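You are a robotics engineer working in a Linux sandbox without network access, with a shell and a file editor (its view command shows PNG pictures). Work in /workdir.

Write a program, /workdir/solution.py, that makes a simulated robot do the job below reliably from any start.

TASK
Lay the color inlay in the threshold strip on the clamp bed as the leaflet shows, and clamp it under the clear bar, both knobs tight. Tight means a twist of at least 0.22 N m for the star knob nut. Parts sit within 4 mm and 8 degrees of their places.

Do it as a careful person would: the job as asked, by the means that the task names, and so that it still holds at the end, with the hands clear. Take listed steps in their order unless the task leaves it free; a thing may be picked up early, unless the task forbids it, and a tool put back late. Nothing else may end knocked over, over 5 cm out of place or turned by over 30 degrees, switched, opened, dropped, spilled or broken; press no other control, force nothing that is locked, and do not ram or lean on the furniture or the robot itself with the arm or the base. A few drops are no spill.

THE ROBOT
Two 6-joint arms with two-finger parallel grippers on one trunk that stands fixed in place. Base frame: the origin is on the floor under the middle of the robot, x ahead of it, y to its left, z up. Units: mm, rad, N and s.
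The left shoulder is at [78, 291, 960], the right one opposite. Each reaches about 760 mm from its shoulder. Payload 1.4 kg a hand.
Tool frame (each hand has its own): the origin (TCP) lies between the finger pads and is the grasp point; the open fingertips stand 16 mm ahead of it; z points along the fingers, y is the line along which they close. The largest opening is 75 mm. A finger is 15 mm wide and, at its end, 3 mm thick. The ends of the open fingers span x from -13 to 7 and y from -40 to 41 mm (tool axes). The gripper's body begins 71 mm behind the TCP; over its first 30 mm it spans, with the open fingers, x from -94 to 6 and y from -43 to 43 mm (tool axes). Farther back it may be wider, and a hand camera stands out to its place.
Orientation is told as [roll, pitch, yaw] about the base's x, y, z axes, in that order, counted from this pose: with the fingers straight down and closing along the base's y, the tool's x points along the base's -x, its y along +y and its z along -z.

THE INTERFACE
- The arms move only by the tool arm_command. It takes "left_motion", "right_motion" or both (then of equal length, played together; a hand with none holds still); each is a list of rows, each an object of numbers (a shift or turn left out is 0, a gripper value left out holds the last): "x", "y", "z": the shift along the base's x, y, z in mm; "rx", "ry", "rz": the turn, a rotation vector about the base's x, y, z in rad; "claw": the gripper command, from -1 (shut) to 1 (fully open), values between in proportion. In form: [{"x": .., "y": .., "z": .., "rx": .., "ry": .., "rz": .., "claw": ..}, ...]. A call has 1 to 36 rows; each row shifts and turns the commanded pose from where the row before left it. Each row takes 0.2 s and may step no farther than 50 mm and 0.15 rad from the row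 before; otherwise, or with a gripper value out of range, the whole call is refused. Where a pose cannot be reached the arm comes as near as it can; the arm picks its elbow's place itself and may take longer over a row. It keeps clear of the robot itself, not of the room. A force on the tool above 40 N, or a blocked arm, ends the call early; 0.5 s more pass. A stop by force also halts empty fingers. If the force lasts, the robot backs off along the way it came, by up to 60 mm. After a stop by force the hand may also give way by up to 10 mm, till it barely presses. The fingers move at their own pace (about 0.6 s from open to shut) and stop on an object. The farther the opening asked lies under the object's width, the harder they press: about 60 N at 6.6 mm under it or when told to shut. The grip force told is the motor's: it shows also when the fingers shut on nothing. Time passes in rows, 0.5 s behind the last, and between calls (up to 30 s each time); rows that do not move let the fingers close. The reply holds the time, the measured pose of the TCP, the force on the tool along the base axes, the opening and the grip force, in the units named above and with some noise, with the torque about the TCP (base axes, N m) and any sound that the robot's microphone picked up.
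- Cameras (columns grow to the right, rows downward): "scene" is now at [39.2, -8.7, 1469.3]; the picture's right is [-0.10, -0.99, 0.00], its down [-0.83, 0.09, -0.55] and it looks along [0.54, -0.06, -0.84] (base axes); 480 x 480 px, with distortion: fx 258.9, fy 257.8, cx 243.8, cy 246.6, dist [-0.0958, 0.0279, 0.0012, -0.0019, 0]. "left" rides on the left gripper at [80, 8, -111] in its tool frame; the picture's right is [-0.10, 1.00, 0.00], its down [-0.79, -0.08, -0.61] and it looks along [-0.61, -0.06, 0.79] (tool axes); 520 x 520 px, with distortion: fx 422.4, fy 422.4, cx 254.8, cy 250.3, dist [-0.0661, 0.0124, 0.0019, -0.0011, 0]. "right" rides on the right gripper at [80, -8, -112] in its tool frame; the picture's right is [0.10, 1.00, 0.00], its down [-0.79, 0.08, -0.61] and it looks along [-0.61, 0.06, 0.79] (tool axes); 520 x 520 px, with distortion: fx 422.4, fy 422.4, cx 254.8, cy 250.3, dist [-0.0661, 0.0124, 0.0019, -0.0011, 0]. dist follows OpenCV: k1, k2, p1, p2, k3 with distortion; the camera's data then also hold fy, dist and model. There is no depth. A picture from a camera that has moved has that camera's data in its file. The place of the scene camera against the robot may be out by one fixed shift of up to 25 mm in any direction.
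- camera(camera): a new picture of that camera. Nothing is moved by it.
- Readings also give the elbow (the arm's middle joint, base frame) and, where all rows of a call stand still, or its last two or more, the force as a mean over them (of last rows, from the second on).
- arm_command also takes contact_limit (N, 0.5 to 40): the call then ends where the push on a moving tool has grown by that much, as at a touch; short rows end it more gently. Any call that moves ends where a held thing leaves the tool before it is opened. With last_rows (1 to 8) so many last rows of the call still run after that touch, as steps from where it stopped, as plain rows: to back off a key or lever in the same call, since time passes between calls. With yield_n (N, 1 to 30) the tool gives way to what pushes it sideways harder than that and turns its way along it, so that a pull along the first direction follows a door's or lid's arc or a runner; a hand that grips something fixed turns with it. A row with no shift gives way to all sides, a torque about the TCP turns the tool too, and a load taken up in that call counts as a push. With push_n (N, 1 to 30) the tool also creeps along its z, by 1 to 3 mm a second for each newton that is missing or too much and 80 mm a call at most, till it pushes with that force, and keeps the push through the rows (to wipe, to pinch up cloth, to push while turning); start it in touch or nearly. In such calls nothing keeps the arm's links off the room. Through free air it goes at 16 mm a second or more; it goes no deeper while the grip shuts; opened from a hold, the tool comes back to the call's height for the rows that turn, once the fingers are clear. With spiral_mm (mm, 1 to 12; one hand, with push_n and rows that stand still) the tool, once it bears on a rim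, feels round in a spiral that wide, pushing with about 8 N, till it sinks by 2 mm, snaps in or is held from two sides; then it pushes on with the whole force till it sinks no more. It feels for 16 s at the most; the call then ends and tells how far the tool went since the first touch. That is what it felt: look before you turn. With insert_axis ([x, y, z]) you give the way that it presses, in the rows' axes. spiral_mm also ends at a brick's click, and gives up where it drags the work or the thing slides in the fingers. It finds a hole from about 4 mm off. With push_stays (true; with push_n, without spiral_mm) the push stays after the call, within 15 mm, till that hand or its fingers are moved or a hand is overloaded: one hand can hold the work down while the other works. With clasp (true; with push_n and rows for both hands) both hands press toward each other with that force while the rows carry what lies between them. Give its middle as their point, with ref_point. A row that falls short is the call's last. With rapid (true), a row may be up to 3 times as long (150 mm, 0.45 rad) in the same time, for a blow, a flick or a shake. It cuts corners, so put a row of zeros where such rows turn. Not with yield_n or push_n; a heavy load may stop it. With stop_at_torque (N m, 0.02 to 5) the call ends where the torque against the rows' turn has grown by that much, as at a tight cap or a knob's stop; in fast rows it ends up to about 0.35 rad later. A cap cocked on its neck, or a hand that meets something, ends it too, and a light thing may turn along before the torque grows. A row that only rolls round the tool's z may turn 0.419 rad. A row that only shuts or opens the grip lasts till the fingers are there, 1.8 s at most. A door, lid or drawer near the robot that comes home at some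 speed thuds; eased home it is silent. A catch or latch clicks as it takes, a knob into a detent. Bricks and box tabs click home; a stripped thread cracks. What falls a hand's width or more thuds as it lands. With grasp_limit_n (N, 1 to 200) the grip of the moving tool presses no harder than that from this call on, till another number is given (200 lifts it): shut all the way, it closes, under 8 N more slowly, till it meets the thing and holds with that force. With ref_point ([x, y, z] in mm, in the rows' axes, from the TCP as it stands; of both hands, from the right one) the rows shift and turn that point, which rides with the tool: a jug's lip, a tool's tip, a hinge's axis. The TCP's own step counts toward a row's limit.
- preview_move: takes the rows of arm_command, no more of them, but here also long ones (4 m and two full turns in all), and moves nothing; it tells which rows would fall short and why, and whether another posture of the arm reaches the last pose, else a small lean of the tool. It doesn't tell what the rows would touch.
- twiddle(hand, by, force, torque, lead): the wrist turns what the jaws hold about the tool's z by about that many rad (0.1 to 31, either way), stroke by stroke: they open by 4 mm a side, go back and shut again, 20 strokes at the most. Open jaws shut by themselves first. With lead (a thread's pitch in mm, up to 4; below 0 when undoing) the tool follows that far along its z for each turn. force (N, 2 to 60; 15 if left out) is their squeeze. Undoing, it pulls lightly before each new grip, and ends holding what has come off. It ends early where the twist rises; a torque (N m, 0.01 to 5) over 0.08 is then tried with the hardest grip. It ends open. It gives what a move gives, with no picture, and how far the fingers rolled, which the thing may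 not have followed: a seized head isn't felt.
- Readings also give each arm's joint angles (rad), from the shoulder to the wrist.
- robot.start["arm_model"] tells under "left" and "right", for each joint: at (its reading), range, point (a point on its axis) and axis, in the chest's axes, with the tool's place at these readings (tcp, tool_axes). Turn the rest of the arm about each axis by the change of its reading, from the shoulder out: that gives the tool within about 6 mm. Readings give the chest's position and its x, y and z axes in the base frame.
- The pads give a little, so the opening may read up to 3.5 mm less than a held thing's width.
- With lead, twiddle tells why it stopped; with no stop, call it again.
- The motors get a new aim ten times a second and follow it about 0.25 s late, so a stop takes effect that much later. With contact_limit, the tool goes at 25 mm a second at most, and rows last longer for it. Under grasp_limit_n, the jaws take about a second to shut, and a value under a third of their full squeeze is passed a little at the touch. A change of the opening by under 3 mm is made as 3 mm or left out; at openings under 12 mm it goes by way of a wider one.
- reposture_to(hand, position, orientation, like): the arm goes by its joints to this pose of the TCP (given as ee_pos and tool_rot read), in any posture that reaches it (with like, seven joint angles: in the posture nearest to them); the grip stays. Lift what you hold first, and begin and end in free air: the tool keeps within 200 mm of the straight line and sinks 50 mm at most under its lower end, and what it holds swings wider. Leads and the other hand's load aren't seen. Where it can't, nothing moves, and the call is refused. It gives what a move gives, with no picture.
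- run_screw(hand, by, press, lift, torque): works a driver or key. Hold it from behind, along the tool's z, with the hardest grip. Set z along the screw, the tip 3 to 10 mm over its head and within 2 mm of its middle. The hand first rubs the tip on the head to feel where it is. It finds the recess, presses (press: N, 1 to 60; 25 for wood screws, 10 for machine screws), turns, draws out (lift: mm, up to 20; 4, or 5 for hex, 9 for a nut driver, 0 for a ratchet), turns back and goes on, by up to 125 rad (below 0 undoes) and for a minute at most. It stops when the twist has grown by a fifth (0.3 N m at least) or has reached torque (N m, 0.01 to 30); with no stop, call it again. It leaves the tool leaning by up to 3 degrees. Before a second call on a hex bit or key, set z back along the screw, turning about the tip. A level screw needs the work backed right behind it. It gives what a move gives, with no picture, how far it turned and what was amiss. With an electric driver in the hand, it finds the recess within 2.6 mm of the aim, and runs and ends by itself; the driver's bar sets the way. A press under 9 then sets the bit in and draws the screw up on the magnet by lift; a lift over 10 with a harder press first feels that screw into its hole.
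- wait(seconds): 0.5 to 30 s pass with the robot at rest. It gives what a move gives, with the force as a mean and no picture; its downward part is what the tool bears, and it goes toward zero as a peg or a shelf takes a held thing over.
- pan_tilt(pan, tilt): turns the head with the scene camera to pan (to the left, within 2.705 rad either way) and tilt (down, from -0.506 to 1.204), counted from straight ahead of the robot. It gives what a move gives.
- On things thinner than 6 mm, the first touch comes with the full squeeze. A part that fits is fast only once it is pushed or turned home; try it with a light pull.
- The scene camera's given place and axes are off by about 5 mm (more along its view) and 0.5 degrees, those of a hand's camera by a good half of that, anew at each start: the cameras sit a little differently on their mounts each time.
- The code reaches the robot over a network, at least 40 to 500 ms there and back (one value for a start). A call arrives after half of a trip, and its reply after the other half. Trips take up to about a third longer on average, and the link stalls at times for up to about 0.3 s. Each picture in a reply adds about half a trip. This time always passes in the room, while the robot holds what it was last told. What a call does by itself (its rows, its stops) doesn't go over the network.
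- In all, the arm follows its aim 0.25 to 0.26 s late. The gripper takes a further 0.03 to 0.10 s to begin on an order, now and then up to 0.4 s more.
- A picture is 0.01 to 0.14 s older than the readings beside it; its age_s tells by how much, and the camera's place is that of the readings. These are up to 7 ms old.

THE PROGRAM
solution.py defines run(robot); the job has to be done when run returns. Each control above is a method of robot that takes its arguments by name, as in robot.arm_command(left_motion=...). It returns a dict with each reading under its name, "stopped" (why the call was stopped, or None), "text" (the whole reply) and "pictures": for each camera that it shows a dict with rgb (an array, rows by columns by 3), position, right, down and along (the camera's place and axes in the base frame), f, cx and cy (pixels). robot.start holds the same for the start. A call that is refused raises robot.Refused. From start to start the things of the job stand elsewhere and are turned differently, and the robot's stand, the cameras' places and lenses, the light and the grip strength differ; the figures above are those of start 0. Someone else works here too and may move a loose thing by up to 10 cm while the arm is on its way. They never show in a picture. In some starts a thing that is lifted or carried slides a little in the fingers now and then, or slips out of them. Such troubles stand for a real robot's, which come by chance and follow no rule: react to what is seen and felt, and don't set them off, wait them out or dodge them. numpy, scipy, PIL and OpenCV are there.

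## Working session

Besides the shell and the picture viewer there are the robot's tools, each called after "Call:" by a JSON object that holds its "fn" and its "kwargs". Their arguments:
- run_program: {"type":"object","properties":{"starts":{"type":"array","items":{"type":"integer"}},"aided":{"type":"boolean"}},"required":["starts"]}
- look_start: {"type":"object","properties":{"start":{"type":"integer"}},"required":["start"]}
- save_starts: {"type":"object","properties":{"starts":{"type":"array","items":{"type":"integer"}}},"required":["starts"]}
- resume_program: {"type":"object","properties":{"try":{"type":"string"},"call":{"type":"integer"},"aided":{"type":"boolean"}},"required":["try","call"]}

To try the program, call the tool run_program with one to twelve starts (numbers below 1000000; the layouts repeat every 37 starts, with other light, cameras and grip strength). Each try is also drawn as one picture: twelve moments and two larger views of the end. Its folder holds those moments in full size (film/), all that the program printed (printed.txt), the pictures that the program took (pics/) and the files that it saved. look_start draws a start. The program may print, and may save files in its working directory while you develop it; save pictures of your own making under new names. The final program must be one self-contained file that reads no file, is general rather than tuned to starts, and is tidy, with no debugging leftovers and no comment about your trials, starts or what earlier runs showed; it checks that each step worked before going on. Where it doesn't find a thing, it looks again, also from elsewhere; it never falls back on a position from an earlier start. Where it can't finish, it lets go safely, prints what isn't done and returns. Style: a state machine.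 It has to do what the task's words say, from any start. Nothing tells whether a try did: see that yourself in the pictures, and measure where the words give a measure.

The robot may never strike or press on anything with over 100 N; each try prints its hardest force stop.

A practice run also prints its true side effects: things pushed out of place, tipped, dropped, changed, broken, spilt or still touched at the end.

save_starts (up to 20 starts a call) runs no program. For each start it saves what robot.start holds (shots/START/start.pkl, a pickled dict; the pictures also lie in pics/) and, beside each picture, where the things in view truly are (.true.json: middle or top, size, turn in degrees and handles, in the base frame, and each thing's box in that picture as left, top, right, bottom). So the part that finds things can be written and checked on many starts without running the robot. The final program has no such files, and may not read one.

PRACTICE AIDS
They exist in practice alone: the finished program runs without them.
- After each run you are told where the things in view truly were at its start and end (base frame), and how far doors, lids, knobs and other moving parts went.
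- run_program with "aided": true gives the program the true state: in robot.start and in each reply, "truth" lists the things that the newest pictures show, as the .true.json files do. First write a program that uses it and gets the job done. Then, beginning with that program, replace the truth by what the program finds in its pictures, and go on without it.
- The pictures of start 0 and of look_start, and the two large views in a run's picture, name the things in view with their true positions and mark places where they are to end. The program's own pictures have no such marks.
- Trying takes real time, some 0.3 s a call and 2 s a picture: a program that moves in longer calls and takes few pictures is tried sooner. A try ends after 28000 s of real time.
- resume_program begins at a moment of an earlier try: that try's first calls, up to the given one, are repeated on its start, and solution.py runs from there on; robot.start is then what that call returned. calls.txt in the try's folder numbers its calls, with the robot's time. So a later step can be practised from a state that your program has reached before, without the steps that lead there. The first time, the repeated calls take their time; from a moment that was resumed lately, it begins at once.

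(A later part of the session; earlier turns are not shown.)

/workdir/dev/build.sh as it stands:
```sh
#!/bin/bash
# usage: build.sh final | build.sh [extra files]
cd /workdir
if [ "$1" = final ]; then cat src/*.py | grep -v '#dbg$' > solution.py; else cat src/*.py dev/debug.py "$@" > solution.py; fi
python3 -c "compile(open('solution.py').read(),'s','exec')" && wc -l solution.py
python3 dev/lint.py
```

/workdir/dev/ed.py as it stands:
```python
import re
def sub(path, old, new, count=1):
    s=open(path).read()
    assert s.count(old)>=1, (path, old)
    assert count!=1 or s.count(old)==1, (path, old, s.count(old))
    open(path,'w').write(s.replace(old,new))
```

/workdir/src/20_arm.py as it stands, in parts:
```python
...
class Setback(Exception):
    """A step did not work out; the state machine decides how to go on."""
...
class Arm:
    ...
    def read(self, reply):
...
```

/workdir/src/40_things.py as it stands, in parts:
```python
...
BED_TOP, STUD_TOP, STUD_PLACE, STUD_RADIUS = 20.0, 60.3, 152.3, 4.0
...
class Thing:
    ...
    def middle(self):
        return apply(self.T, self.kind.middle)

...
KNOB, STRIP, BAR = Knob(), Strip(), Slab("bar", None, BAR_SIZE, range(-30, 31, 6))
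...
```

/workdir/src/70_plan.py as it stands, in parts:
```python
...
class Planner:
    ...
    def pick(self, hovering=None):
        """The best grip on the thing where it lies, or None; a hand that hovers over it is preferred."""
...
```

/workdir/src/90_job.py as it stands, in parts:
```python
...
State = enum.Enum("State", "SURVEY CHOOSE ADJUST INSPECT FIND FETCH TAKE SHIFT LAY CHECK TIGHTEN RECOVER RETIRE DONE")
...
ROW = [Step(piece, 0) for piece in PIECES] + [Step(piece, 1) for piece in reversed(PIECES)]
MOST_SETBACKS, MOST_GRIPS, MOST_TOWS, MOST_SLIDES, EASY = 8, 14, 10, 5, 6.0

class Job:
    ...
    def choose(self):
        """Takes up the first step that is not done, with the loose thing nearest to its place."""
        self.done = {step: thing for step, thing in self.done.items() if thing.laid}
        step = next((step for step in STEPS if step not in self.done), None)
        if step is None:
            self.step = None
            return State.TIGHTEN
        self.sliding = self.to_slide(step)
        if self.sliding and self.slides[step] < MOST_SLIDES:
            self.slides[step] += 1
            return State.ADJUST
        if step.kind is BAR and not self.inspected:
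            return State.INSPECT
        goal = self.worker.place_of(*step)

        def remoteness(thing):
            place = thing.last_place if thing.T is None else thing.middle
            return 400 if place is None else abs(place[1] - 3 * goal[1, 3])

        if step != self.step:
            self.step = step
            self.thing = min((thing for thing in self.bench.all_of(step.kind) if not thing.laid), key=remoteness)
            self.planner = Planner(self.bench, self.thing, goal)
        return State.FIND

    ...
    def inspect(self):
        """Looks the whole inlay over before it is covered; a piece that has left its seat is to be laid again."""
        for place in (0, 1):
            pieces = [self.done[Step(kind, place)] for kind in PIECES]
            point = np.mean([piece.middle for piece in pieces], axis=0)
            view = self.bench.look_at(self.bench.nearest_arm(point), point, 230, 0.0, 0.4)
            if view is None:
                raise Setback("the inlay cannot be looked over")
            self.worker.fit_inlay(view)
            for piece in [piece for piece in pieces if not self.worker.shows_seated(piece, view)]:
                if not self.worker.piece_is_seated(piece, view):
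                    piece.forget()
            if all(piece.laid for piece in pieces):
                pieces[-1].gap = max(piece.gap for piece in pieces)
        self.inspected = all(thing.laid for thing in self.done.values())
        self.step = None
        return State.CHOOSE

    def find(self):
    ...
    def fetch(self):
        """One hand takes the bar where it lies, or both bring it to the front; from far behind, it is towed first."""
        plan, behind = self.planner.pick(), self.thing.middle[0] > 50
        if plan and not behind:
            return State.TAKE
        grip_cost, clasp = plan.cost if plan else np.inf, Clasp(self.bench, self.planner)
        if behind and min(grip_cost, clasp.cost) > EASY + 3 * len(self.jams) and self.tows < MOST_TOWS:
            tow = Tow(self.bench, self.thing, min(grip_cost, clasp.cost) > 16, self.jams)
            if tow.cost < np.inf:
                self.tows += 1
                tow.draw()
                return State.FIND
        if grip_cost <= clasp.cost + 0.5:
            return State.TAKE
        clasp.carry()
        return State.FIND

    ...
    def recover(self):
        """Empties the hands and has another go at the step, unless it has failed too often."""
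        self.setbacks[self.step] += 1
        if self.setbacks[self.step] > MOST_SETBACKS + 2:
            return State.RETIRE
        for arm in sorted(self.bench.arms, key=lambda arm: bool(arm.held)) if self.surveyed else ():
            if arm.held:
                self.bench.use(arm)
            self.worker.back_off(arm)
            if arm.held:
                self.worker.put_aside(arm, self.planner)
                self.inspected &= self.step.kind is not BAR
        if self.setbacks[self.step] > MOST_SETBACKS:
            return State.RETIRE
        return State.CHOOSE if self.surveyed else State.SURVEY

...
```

```bash
cd /workdir && python3 - <<'E'
exec(open('dev/ed.py').read())
p='src/90_job.py'
sub(p, """        if step.kind is BAR and not self.inspected:
            return State.INSPECT
""", "")
sub(p, """        self.inspected = all(thing.laid for thing in self.done.values())
        self.step = None
        return State.CHOOSE
""", """        if not all(thing.laid for thing in self.done.values()):
            raise Setback("a piece has left its seat")
        self.inspected = True
        return State.CHOOSE
""")
sub(p, '''        """One hand takes the bar where it lies, or both bring it to the front; from far behind, it is towed first."""
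        plan, behind = self.planner.pick(), self.thing.middle[0] > 50
        if plan and not behind:
            return State.TAKE
''', '''        """One hand takes the bar where it lies, or both bring it to the front; from far behind, it is towed first.

        The hands pass close over the inlay for that, so it is looked over last, unless the bar already lies on it.
        """
        plan, behind = self.planner.pick(), self.thing.middle[0] > 50
        taking = State.TAKE if self.inspected or self.thing.middle[2] > BED_TOP else State.INSPECT
        self.inspected = False
        if plan and not behind:
            return taking
''')
sub(p, """        if grip_cost <= clasp.cost + 0.5:
            return State.TAKE
""", """        if grip_cost <= clasp.cost + 0.5:
            return taking
""")
sub(p, """                self.inspected &= self.step.kind is not BAR
""", "")
sub(p, "MOST_SETBACKS, MOST_GRIPS, MOST_TOWS, MOST_SLIDES, EASY = 8, 14, 10, 5, 6.0", "MOST_SETBACKS, MOST_GRIPS, MOST_TOWS, MOST_SLIDES, EASY = 8, 14, 10, 8, 6.0")
E
sed -n 40,150p src/90_job.py; cat src/70_plan.py | sed -n 95,225p; sed -n 110,180p src/40_things.py
```

```text
        print(f"Not done: {', '.join(left)} ({self.trouble})." if left else "The inlay is laid and clamped.")

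    def survey(self):
        self.bench.survey()
        self.surveyed = True
        return State.CHOOSE

    def choose(self):
        """Takes up the first step that is not done, with the loose thing nearest to its place."""
        self.done = {step: thing for step, thing in self.done.items() if thing.laid}
        step = next((step for step in STEPS if step not in self.done), None)
        if step is None:
            self.step = None
            return State.TIGHTEN
        self.sliding = self.to_slide(step)
        if self.sliding and self.slides[step] < MOST_SLIDES:
            self.slides[step] += 1
            return State.ADJUST
        goal = self.worker.place_of(*step)

        def remoteness(thing):
            place = thing.last_place if thing.T is None else thing.middle
            return 400 if place is None else abs(place[1] - 3 * goal[1, 3])

        if step != self.step:
            self.step = step
            self.thing = min((thing for thing in self.bench.all_of(step.kind) if not thing.laid), key=remoteness)
            self.planner = Planner(self.bench, self.thing, goal)
        return State.FIND

    def to_slide(self, step):
        """The laid piece that has to be slid before the step, with the gap that it is to have; or None.

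        A piece that goes in between two others needs all the groove's slack. Before the bar, that is shared out again.
        """
        wanted = dict.fromkeys(ROW[4:6], PIECES[-1].own_gap - 0.3) if step.kind is BAR else {}
        if step in ROW:
            k = ROW.index(step)
            wanted = {ROW[j]: SLACK * (ROW[j].place == (j < k)) for j in (k - 1, k + 1) if 0 <= j < len(ROW)}
        if not wanted or any(other not in self.done for other in wanted):
            return None
        pairs = [(self.done[other], gap) for other, gap in wanted.items()]
        piece, gap = max(pairs, key=lambda pair: abs(pair[0].gap - pair[1]))
        return (piece, gap) if abs(max(piece.gap, 0) - gap) > 1.4 else None

    def adjust(self):
        piece, gap = self.sliding
        self.inspected = False
        if not self.worker.check_piece(self.worker.slide(piece, gap), piece):
            piece.forget()
            self.step = None
            raise Setback(f"the {piece.kind.name} has left its seat")
        return State.CHOOSE

    def inspect(self):
        """Looks the whole inlay over before it is covered; a piece that has left its seat is to be laid again."""
        for place in (0, 1):
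            pieces = [self.done[Step(kind, place)] for kind in PIECES]
            point = np.mean([piece.middle for piece in pieces], axis=0)
            view = self.bench.look_at(self.bench.nearest_arm(point), point, 230, 0.0, 0.4)
            if view is None:
                raise Setback("the inlay cannot be looked over")
            self.worker.fit_inlay(view)
            for piece in [piece for piece in pieces if not self.worker.shows_seated(piece, view)]:
                if not self.worker.piece_is_seated(piece, view):
                    piece.forget()
            if all(piece.laid for piece in pieces):
                pieces[-1].gap = max(piece.gap for piece in pieces)
        if not all(thing.laid for thing in self.done.values()):
            raise Setback("a piece has left its seat")
        self.inspected = True
        return State.CHOOSE

    def find(self):
        self.bench.search([self.thing], self.thing.last_place)
        if self.thing.T is None:
            raise Setback(f"a {self.thing.kind.name} cannot be found")
        return State.FETCH if self.thing.kind is BAR else State.TAKE

    def fetch(self):
        """One hand takes the bar where it lies, or both bring it to the front; from far behind, it is towed first.

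        The hands pass close over the inlay for that, so it is looked over last, unless the bar already lies on it.
        """
        plan, behind = self.planner.pick(), self.thing.middle[0] > 50
        taking = State.TAKE if self.inspected or self.thing.middle[2] > BED_TOP else State.INSPECT
        self.inspected = False
        if plan and not behind:
            return taking
        grip_cost, clasp = plan.cost if plan else np.inf, Clasp(self.bench, self.planner)
        if behind and min(grip_cost, clasp.cost) > EASY + 3 * len(self.jams) and self.tows < MOST_TOWS:
            tow = Tow(self.bench, self.thing, min(grip_cost, clasp.cost) > 16, self.jams)
            if tow.cost < np.inf:
                self.tows += 1
                tow.draw()
                return State.FIND
        if grip_cost <= clasp.cost + 0.5:
            return taking
        clasp.carry()
        return State.FIND

    def take(self):
        self.grips[self.step] += 1
        self.arm = self.worker.take(self.planner)
        cost = self.planner.laying(self.arm, self.arm.in_hand[None])[0][0]
        log("  laying cost", cost)  #dbg
        return State.LAY if cost < (6 if self.grips[self.step] < 3 else np.inf) else State.SHIFT

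    def shift(self):
        """The grip will not do for laying the thing: it is put down where a better one can be had."""
        if self.grips[self.step] > MOST_GRIPS:


def cheapest(cost, count):
    order = np.argsort(cost)[:count]
    return order[np.isfinite(cost[order])]


class Planner:
    """Chooses hands and grips that bring a thing to its goal, by way of the board's front if need be."""

    def __init__(self, bench, thing, goal):
        self.bench, self.thing, self.kind, self.goal = bench, thing, thing.kind, goal
        turn = math.radians(15) if self.kind is KNOB else self.kind.period
        self.goals = goal @ pose(R=rot_z(np.arange(0, math.tau - 0.1, turn)))
        self.onward = None

    def laying(self, arm, in_hand):
        """For each pose of the thing in the hand: the cost of laying it down at the goal, and which goal that is.

        A grip that is only planned has to leave some spare for how it will really turn out.
        """
        poses, spare = self.goals[:, None] @ inverse(in_hand), float(arm.held is None)
        cost = posture_cost(arm, poses, 0.04 + 0.06 * spare)
        if self.kind is KNOB:
            cost = np.minimum(worst_within(cost, 8), worst_within(cost, 5) + 2.5)
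        cost[~arm.model.joints(shifted(poses, 45 * UP), 0.02 + 0.05 * spare)[1]] = np.inf
        cost[:, abs(inverse(in_hand)[:, 0, 3]) > 100 - 8 * spare] = np.inf
        if self.kind in PIECES:
            cost[:, apply(inverse(in_hand), [HEEL])[:, 0, 2] < 7 + 3 * spare] = np.inf
        width = 2 * self.kind.corners[:, 1].max()
        if self.kind is KNOB:
            width = min(2 * abs(apply(in_hand[0], self.kind.rim)[:, 1]).max(), 40)
        neighbours = [thing for thing in self.bench.inlaid() if thing is not self.thing and self.kind in PIECES]
        can = np.isfinite(cost)
        if can.any():
            obstacles = self.bench.obstacles([self.thing, *neighbours])
            cost[can] += room_cost(hand_room(arm, poses[can], width + 6, obstacles), spare - 1)
        if neighbours and can.any():
            bodies = [(thing.kind.solids[0], thing.T) for thing in neighbours]
            cost[can] += 0.8 * np.clip(0.5 - clearance(poses[can], finger_points(PIECE_WIDTH - 4), bodies), 0, 2.5)
            cost[can] += room_cost(hand_room(arm, poses[can], PIECE_WIDTH + 6, bodies))
        return cost.min(axis=0), self.goals[cost.argmin(axis=0)]

    def stage_places(self):
        """Free places at the board's front, and the cost of going on from each at each heading."""
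        yaws = degrees(0, 345, 15)
        poses = pose(np.array(STAGE)[:, None], rot_z(yaws))
        room = clearance(poses, self.kind.surface + 2 * UP, self.bench.bodies([self.thing]) + [(BED, np.eye(4))])
        cost = np.where(room > 14, np.maximum(45 - room, 0) / 15, np.inf)
        cost[off_board(apply(poses, self.kind.corners)).max(axis=-1) > -3] = np.inf
        if self.onward is None:
            upright = Thing(self.kind)
            upright.T = np.eye(4)
            options, self.onward = grips(upright), np.full(cost.shape, 8.0)
            use = options.fit_to_lay & (options.T[:, 2, 2] < -0.8) & (options.cost < 1.2)
            for arm in self.bench.arms:
                laying = self.laying(arm, inverse(options.T[use]) @ options.swung[use])[0] + options.cost[use]
                for k in cheapest(laying, 24):
                    self.onward = np.minimum(self.onward, laying[k] + posture_cost(arm, poses @ options.T[use][k]))
        return cost + self.onward

    def staging(self, arm, in_hand):
        """For each pose of the thing in the hand: the cost of putting it down at the front, and the hand's pose."""
        places = self.stage_places()
        attitudes = attitude(*grid(degrees(-180, 165, 15), degrees(-42, 42, 14), degrees(-45, 45, 15)))
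        best_cost, best_pose = np.full(len(in_hand), np.inf), np.zeros_like(in_hand)
        R = attitudes[:, None] @ in_hand[:, :3, :3]
        tip = np.arccos(np.clip(R[..., 2, 2], -1, 1))
        righting = rot_exp(unit(np.cross(R[..., 2], UP)) * np.where(tip < 0.2, tip, 0)[..., None])
        R, hand = righting @ R, righting @ attitudes[:, None]
        tip = np.where(tip < 0.2, 0, tip)
        yaw = np.arctan2(R[..., 1, 0] - R[..., 0, 1], R[..., 0, 0] + R[..., 1, 1])
        turn = np.rint(np.degrees(yaw) / 15).astype(int) % 24
        grip = (R @ (inverse(in_hand)[:, :3, 3] - self.kind.middle)[..., None])[..., 0]
        grip[..., 2] -= lowest(R, self.kind.corners - self.kind.middle)
        fall = np.maximum(1.5 - grip[..., 2] - lowest(hand, finger_points(40)), 0)
        grip[..., 2] += fall
        own = 4 * tip + 6 * logistic(10 * (tip - 0.85)) + 0.3 * fall
        for place in cheapest(places.min(axis=1), 6):
            reach = posture_cost(arm, pose(STAGE[place] + 15 * UP, attitudes))
            cost = own + reach[:, None] + places[place][turn]
            for _ in range(3):
                k, n = cost.argmin(axis=0), np.arange(len(in_hand))
                poses = pose(STAGE[place] + grip[k, n], hand[k, n])
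                total = cost[k, n] - np.where(np.isfinite(cost[k, n]), reach[k], 0) + posture_cost(arm, poses)
                total += room_cost(hand_room(arm, poses, 45, self.bench.obstacles([self.thing])), 0.2)
                better = total < best_cost
                best_cost[better], best_pose[better] = total[better], poses[better]
                cost[k, n] = np.inf
        return best_cost, best_pose

    def swing_cost(self, swung):
        """A long thing that swings in the grip may brush the bed's side or the leaflet's foot, but nothing loose."""
        cost = np.where(clearance(swung, self.kind.surface, self.bench.bodies([self.thing])) > 3, 0, np.inf)
        for solid, most in ((BED_SIDES, 8), (LEAFLET, 30)):
            depth = np.maximum(-clearance(swung, self.kind.rim, [(solid, np.eye(4))]), 0)
            cost += np.where(depth < most, depth / 5, np.inf)
        return np.where(abs(swung - self.thing.T).max(axis=(1, 2)) < 0.01, 0, cost)

    def pick(self, hovering=None):
        """The best grip on the thing where it lies, or None; a hand that hovers over it is preferred."""
        options, plans, candidates = grips(self.thing), [], []
        obstacles, in_hand = self.bench.obstacles([self.thing]), inverse(options.T) @ options.swung
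        for arm in self.bench.arms:
            margin = 0.03 if arm is hovering else 0.08
            cost = options.cost + posture_cost(arm, options.T, margin)
            cost[~arm.model.joints(raised(options.T, 45), margin / 2)[1]] = np.inf
            if hovering:
                turn = np.linalg.norm(offset(options.T, arm.tool)[:, 3:], axis=1)
                cost += np.minimum(turn, 1) if arm is hovering else 1
            for tried in self.thing.tried:
                cost += 2.0 * (np.linalg.norm(offset(options.T, tried) * (0.03, 0.03, 0.03, 1, 1, 1), axis=1) < 0.4)
            some = cheapest(cost, 700)
            if len(some):
                cost[some] += room_cost(hand_room(arm, options.T[some], options.opening[some], obstacles))
                if self.kind.long:
                    cost[some] += self.swing_cost(options.swung[some])
                some = some[cheapest(cost[some], 700)]
                candidates.append((arm, some, cost))
                direct = some[options.fit_to_lay[some]][:250]
                if len(direct):
                    total = cost[direct] + self.laying(arm, in_hand[direct])[0]
                    plans.append((total.min(), arm, direct[total.argmin()]))
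        if min([plan[0] for plan in plans], default=np.inf) > 4:
            for arm, some, cost in candidates:
                some = some[:: 1 + len(some) // 90]
                if len(some):
                    total = 2.5 + cost[some] + self.staging(arm, in_hand[some])[0]
                    plans.append((total.min(), arm, some[total.argmin()]))
        cost, arm, k = min(plans, key=lambda plan: plan[0], default=(np.inf, None, None))
        return Plan(cost, arm, options.T[k], options.opening[k], options.swung[k]) if np.isfinite(cost) else None
        downs = [-UP, UP, (0, 1, 0), (0, 0.88, -0.47)]
        super().__init__("knob", "black", [*star, hub], downs, math.pi / 3, jaws, 20)
        self.edged = star


class Slab(Kind):
    def __init__(self, name, colour, size, skews):
        jaws = [Jaw(np.eye(3)[1], size[2] / 2 * UP, size[2] / 2, np.arange(-120, 121, 20), skews, True)]
        super().__init__(name, colour, [Solid(box(*size[:2], 0, size[2]), 3.0)], [-UP], math.pi, jaws, 60)
        self.size = size


class Strip(Slab):
    def __init__(self):
        super().__init__("strip", "white", STRIP_SIZE, (0, 8, -8))
        (length, width, height), (long, wide, _) = STRIP_SIZE, GROOVE_SIZE
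        rims = [np.add(box(length, (width - wide) / 2, 0, height), (0, k * (width + wide) / 4, 0)) for k in (1, -1)]
        rims += [np.add(box((length - long) / 2, width, 0, height), (k * (length + long) / 4, 0, 0)) for k in (1, -1)]
        self.edged = [self.solids[0], Solid(box(long, wide, GROOVE_FLOOR, height), 3.1).hollowed()]
        self.solids = [Solid(corners, 1e3) for corners in (box(length, width, 0, GROOVE_FLOOR), *rims)]


def inward_of(seat):
    """The way from a seat toward the middle of the groove, in the strip's frame."""
    return -np.sign(seat[0, 3]) * np.eye(3)[0]


class Thing:
    """A loose part, with its pose on the bench where that is known and the grips that were tried on it.

    A laid piece has a seat in the strip's frame, as far out in the groove as it can get. It was last
    seen inward of that by a gap; with its kind's own gap, it is just where the leaflet shows it.
    """

    def __init__(self, kind):
        self.kind, self.T, self.last_place, self.laid = kind, None, None, False
        self.seat, self.gap, self.tried, self.last_turn = np.eye(4), 0.0, [], np.zeros((3, 3))

    def forget(self):
        if self.T is not None:
            self.last_place, self.last_turn = self.middle, self.T[:3, :3]
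        self.T, self.laid = None, False

    def found_at(self, T):
        """Takes up a pose. A piece on its side, whose two faces look the same, keeps the top that it had."""
        self.T, over = T, T @ pose(self.kind.height * UP, rot_y(math.pi))
        if self.kind.reversible and abs(T[2, 2]) < 0.5 and np.sum((over - T)[:3, :3] * self.last_turn) > 0:
            self.T = over

    @property
    def middle(self):
        return apply(self.T, self.kind.middle)

    @property
    def in_strip(self):
        return shifted(self.seat, max(self.gap, 0) * inward_of(self.seat))


PIECES = [Piece(*row) for row in PATTERN]
KNOB, STRIP, BAR = Knob(), Strip(), Slab("bar", None, BAR_SIZE, range(-30, 31, 6))

# One finger, with y counted outward from its pad.
FINGER_OUTER = np.array([[5.64, 3.22, 13.17], [5.84, 7.55, -11.96], [6.13, 24.87, -53.99]])
FINGER_INNER = np.array([[-7.49, -0.52, 12.38], [-51.3, 2.24, -35.8]])
FINGER_TIP = np.array([[4.22, 0.21, 16.97], [4.92, 2.03, 18.02]])
FINGER_LENGTH, FINGER_EDGE, HEEL = 17.0, 6.0, (-93.0, 0.0, -54.0)


def both_fingers(points, opening):
    points = np.asarray(points, float) + (0, opening / 2, 0)
    return points, points * (1, -1, 1)
```

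```bash
cd /workdir && grep -n "^STAGE" src/*.py && dev/build.sh && mkdir -p bak/13 && cp src/*.py bak/13/ && awk 'length>120 && !/#dbg$/ {print FILENAME": "FNR}' src/*.py
```

```text
src/70_plan.py:10:STAGE = [np.array((x, y, 0.0)) for x in (-122, -145, -98) for y in range(-180, 181, 45)]
2969 solution.py
unknown attribute model __dict__ 2955
unknown attribute lag __dict__ 2955
unknown attribute model __dict__ 2946
unknown attribute lag __dict__ 2946
```

```bash
cd /workdir && python3 - <<'E'
exec(open('dev/ed.py').read())
p='src/90_job.py'
sub(p, '''        The hands pass close over the inlay for that, so it is looked over last, unless the bar already lies on it.
        """
        plan, behind = self.planner.pick(), self.thing.middle[0] > 50
        taking = State.TAKE if self.inspected or self.thing.middle[2] > BED_TOP else State.INSPECT
        self.inspected = False
        if plan and not behind:
            return taking
''', '''        The hands pass close over the inlay, so that is looked over between these moves, unless the bar lies on it.
        """
        if not self.inspected and self.thing.middle[2] < BED_TOP:
            return State.INSPECT
        self.inspected = False
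        plan, behind = self.planner.pick(), self.thing.middle[0] > 50
        if plan and not behind:
            return State.TAKE
''')
sub(p, """        if grip_cost <= clasp.cost + 0.5:
            return taking
""", """        if grip_cost <= clasp.cost + 0.5:
            return State.TAKE
""")
sub('src/70_plan.py', "for y in range(-180, 181, 45)]", "for y in range(-225, 226, 45)]")
E
dev/build.sh && cp src/*.py bak/13/ && awk 'length>120 && !/#dbg$/ {print FILENAME": "FNR}' src/*.py; sed -n 1,30p src/70_plan.py; grep -n "STAGE" src/*.py
```

```text
2970 solution.py
unknown attribute model __dict__ 2956
unknown attribute lag __dict__ 2956
unknown attribute model __dict__ 2947
unknown attribute lag __dict__ 2947


# ----------------------------------------------------------------- planning grips

LEANS = degrees(-54, 48, 6)
FINGER_PROFILE = np.array([
    (x, 0, z) for z in np.arange(FINGER_LENGTH, -20, -1.0)
    for x in np.arange(FINGER_EDGE, np.interp(z, (-36, 12.4, 17), (-51, -7.5, -6.5)) - 0.1, -0.5)])
STROKE, HOVER = math.radians(120), 20.0
STAGE = [np.array((x, y, 0.0)) for x in (-122, -145, -98) for y in range(-225, 226, 45)]

Grips = collections.namedtuple("Grips", "T opening cost fit_to_lay swung")
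Plan = collections.namedtuple("Plan", "cost arm T opening swung")


def raised(T, height):
    """A hand's pose backed off square to its closing axis."""
    return shifted(T, height * unit(UP - T[..., :3, 1] * T[..., 2:3, 1]))


def finger_end(lean):
    """The middle of what a leaning finger covers with its last 7 mm, at the height of its lowest point."""
    points = FINGER_PROFILE @ attitude(0, lean).T
    bottom = points[:, 2].min()
    covered = points[points[:, 2] < bottom + 7, 0]
    return (covered.min() + covered.max()) / 2, 0, bottom


FINGER_ENDS = np.array([finger_end(lean) for lean in LEANS])

src/70_plan.py:10:STAGE = [np.array((x, y, 0.0)) for x in (-122, -145, -98) for y in range(-225, 226, 45)]
src/70_plan.py:141:        poses = pose(np.array(STAGE)[:, None], rot_z(yaws))
src/70_plan.py:174:            reach = posture_cost(arm, pose(STAGE[place] + 15 * UP, attitudes))
src/70_plan.py:178:                poses = pose(STAGE[place] + grip[k, n], hand[k, n])
src/80_work.py:171:            self.bench.travel(arm, pose((STAGE[0][0], arm.tool[1, 3], STUD_TOP + 60), arm.tool[:3, :3]))
src/82_clasp.py:118:        places = planner.stage_places()[:, 6] + abs(np.array(STAGE)[:, 1] - self.bar.middle[1] / 2) / 90
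src/82_clasp.py:120:            middle = STAGE[place] + (6 + 15 * abs(math.sin(roll))) * UP
```

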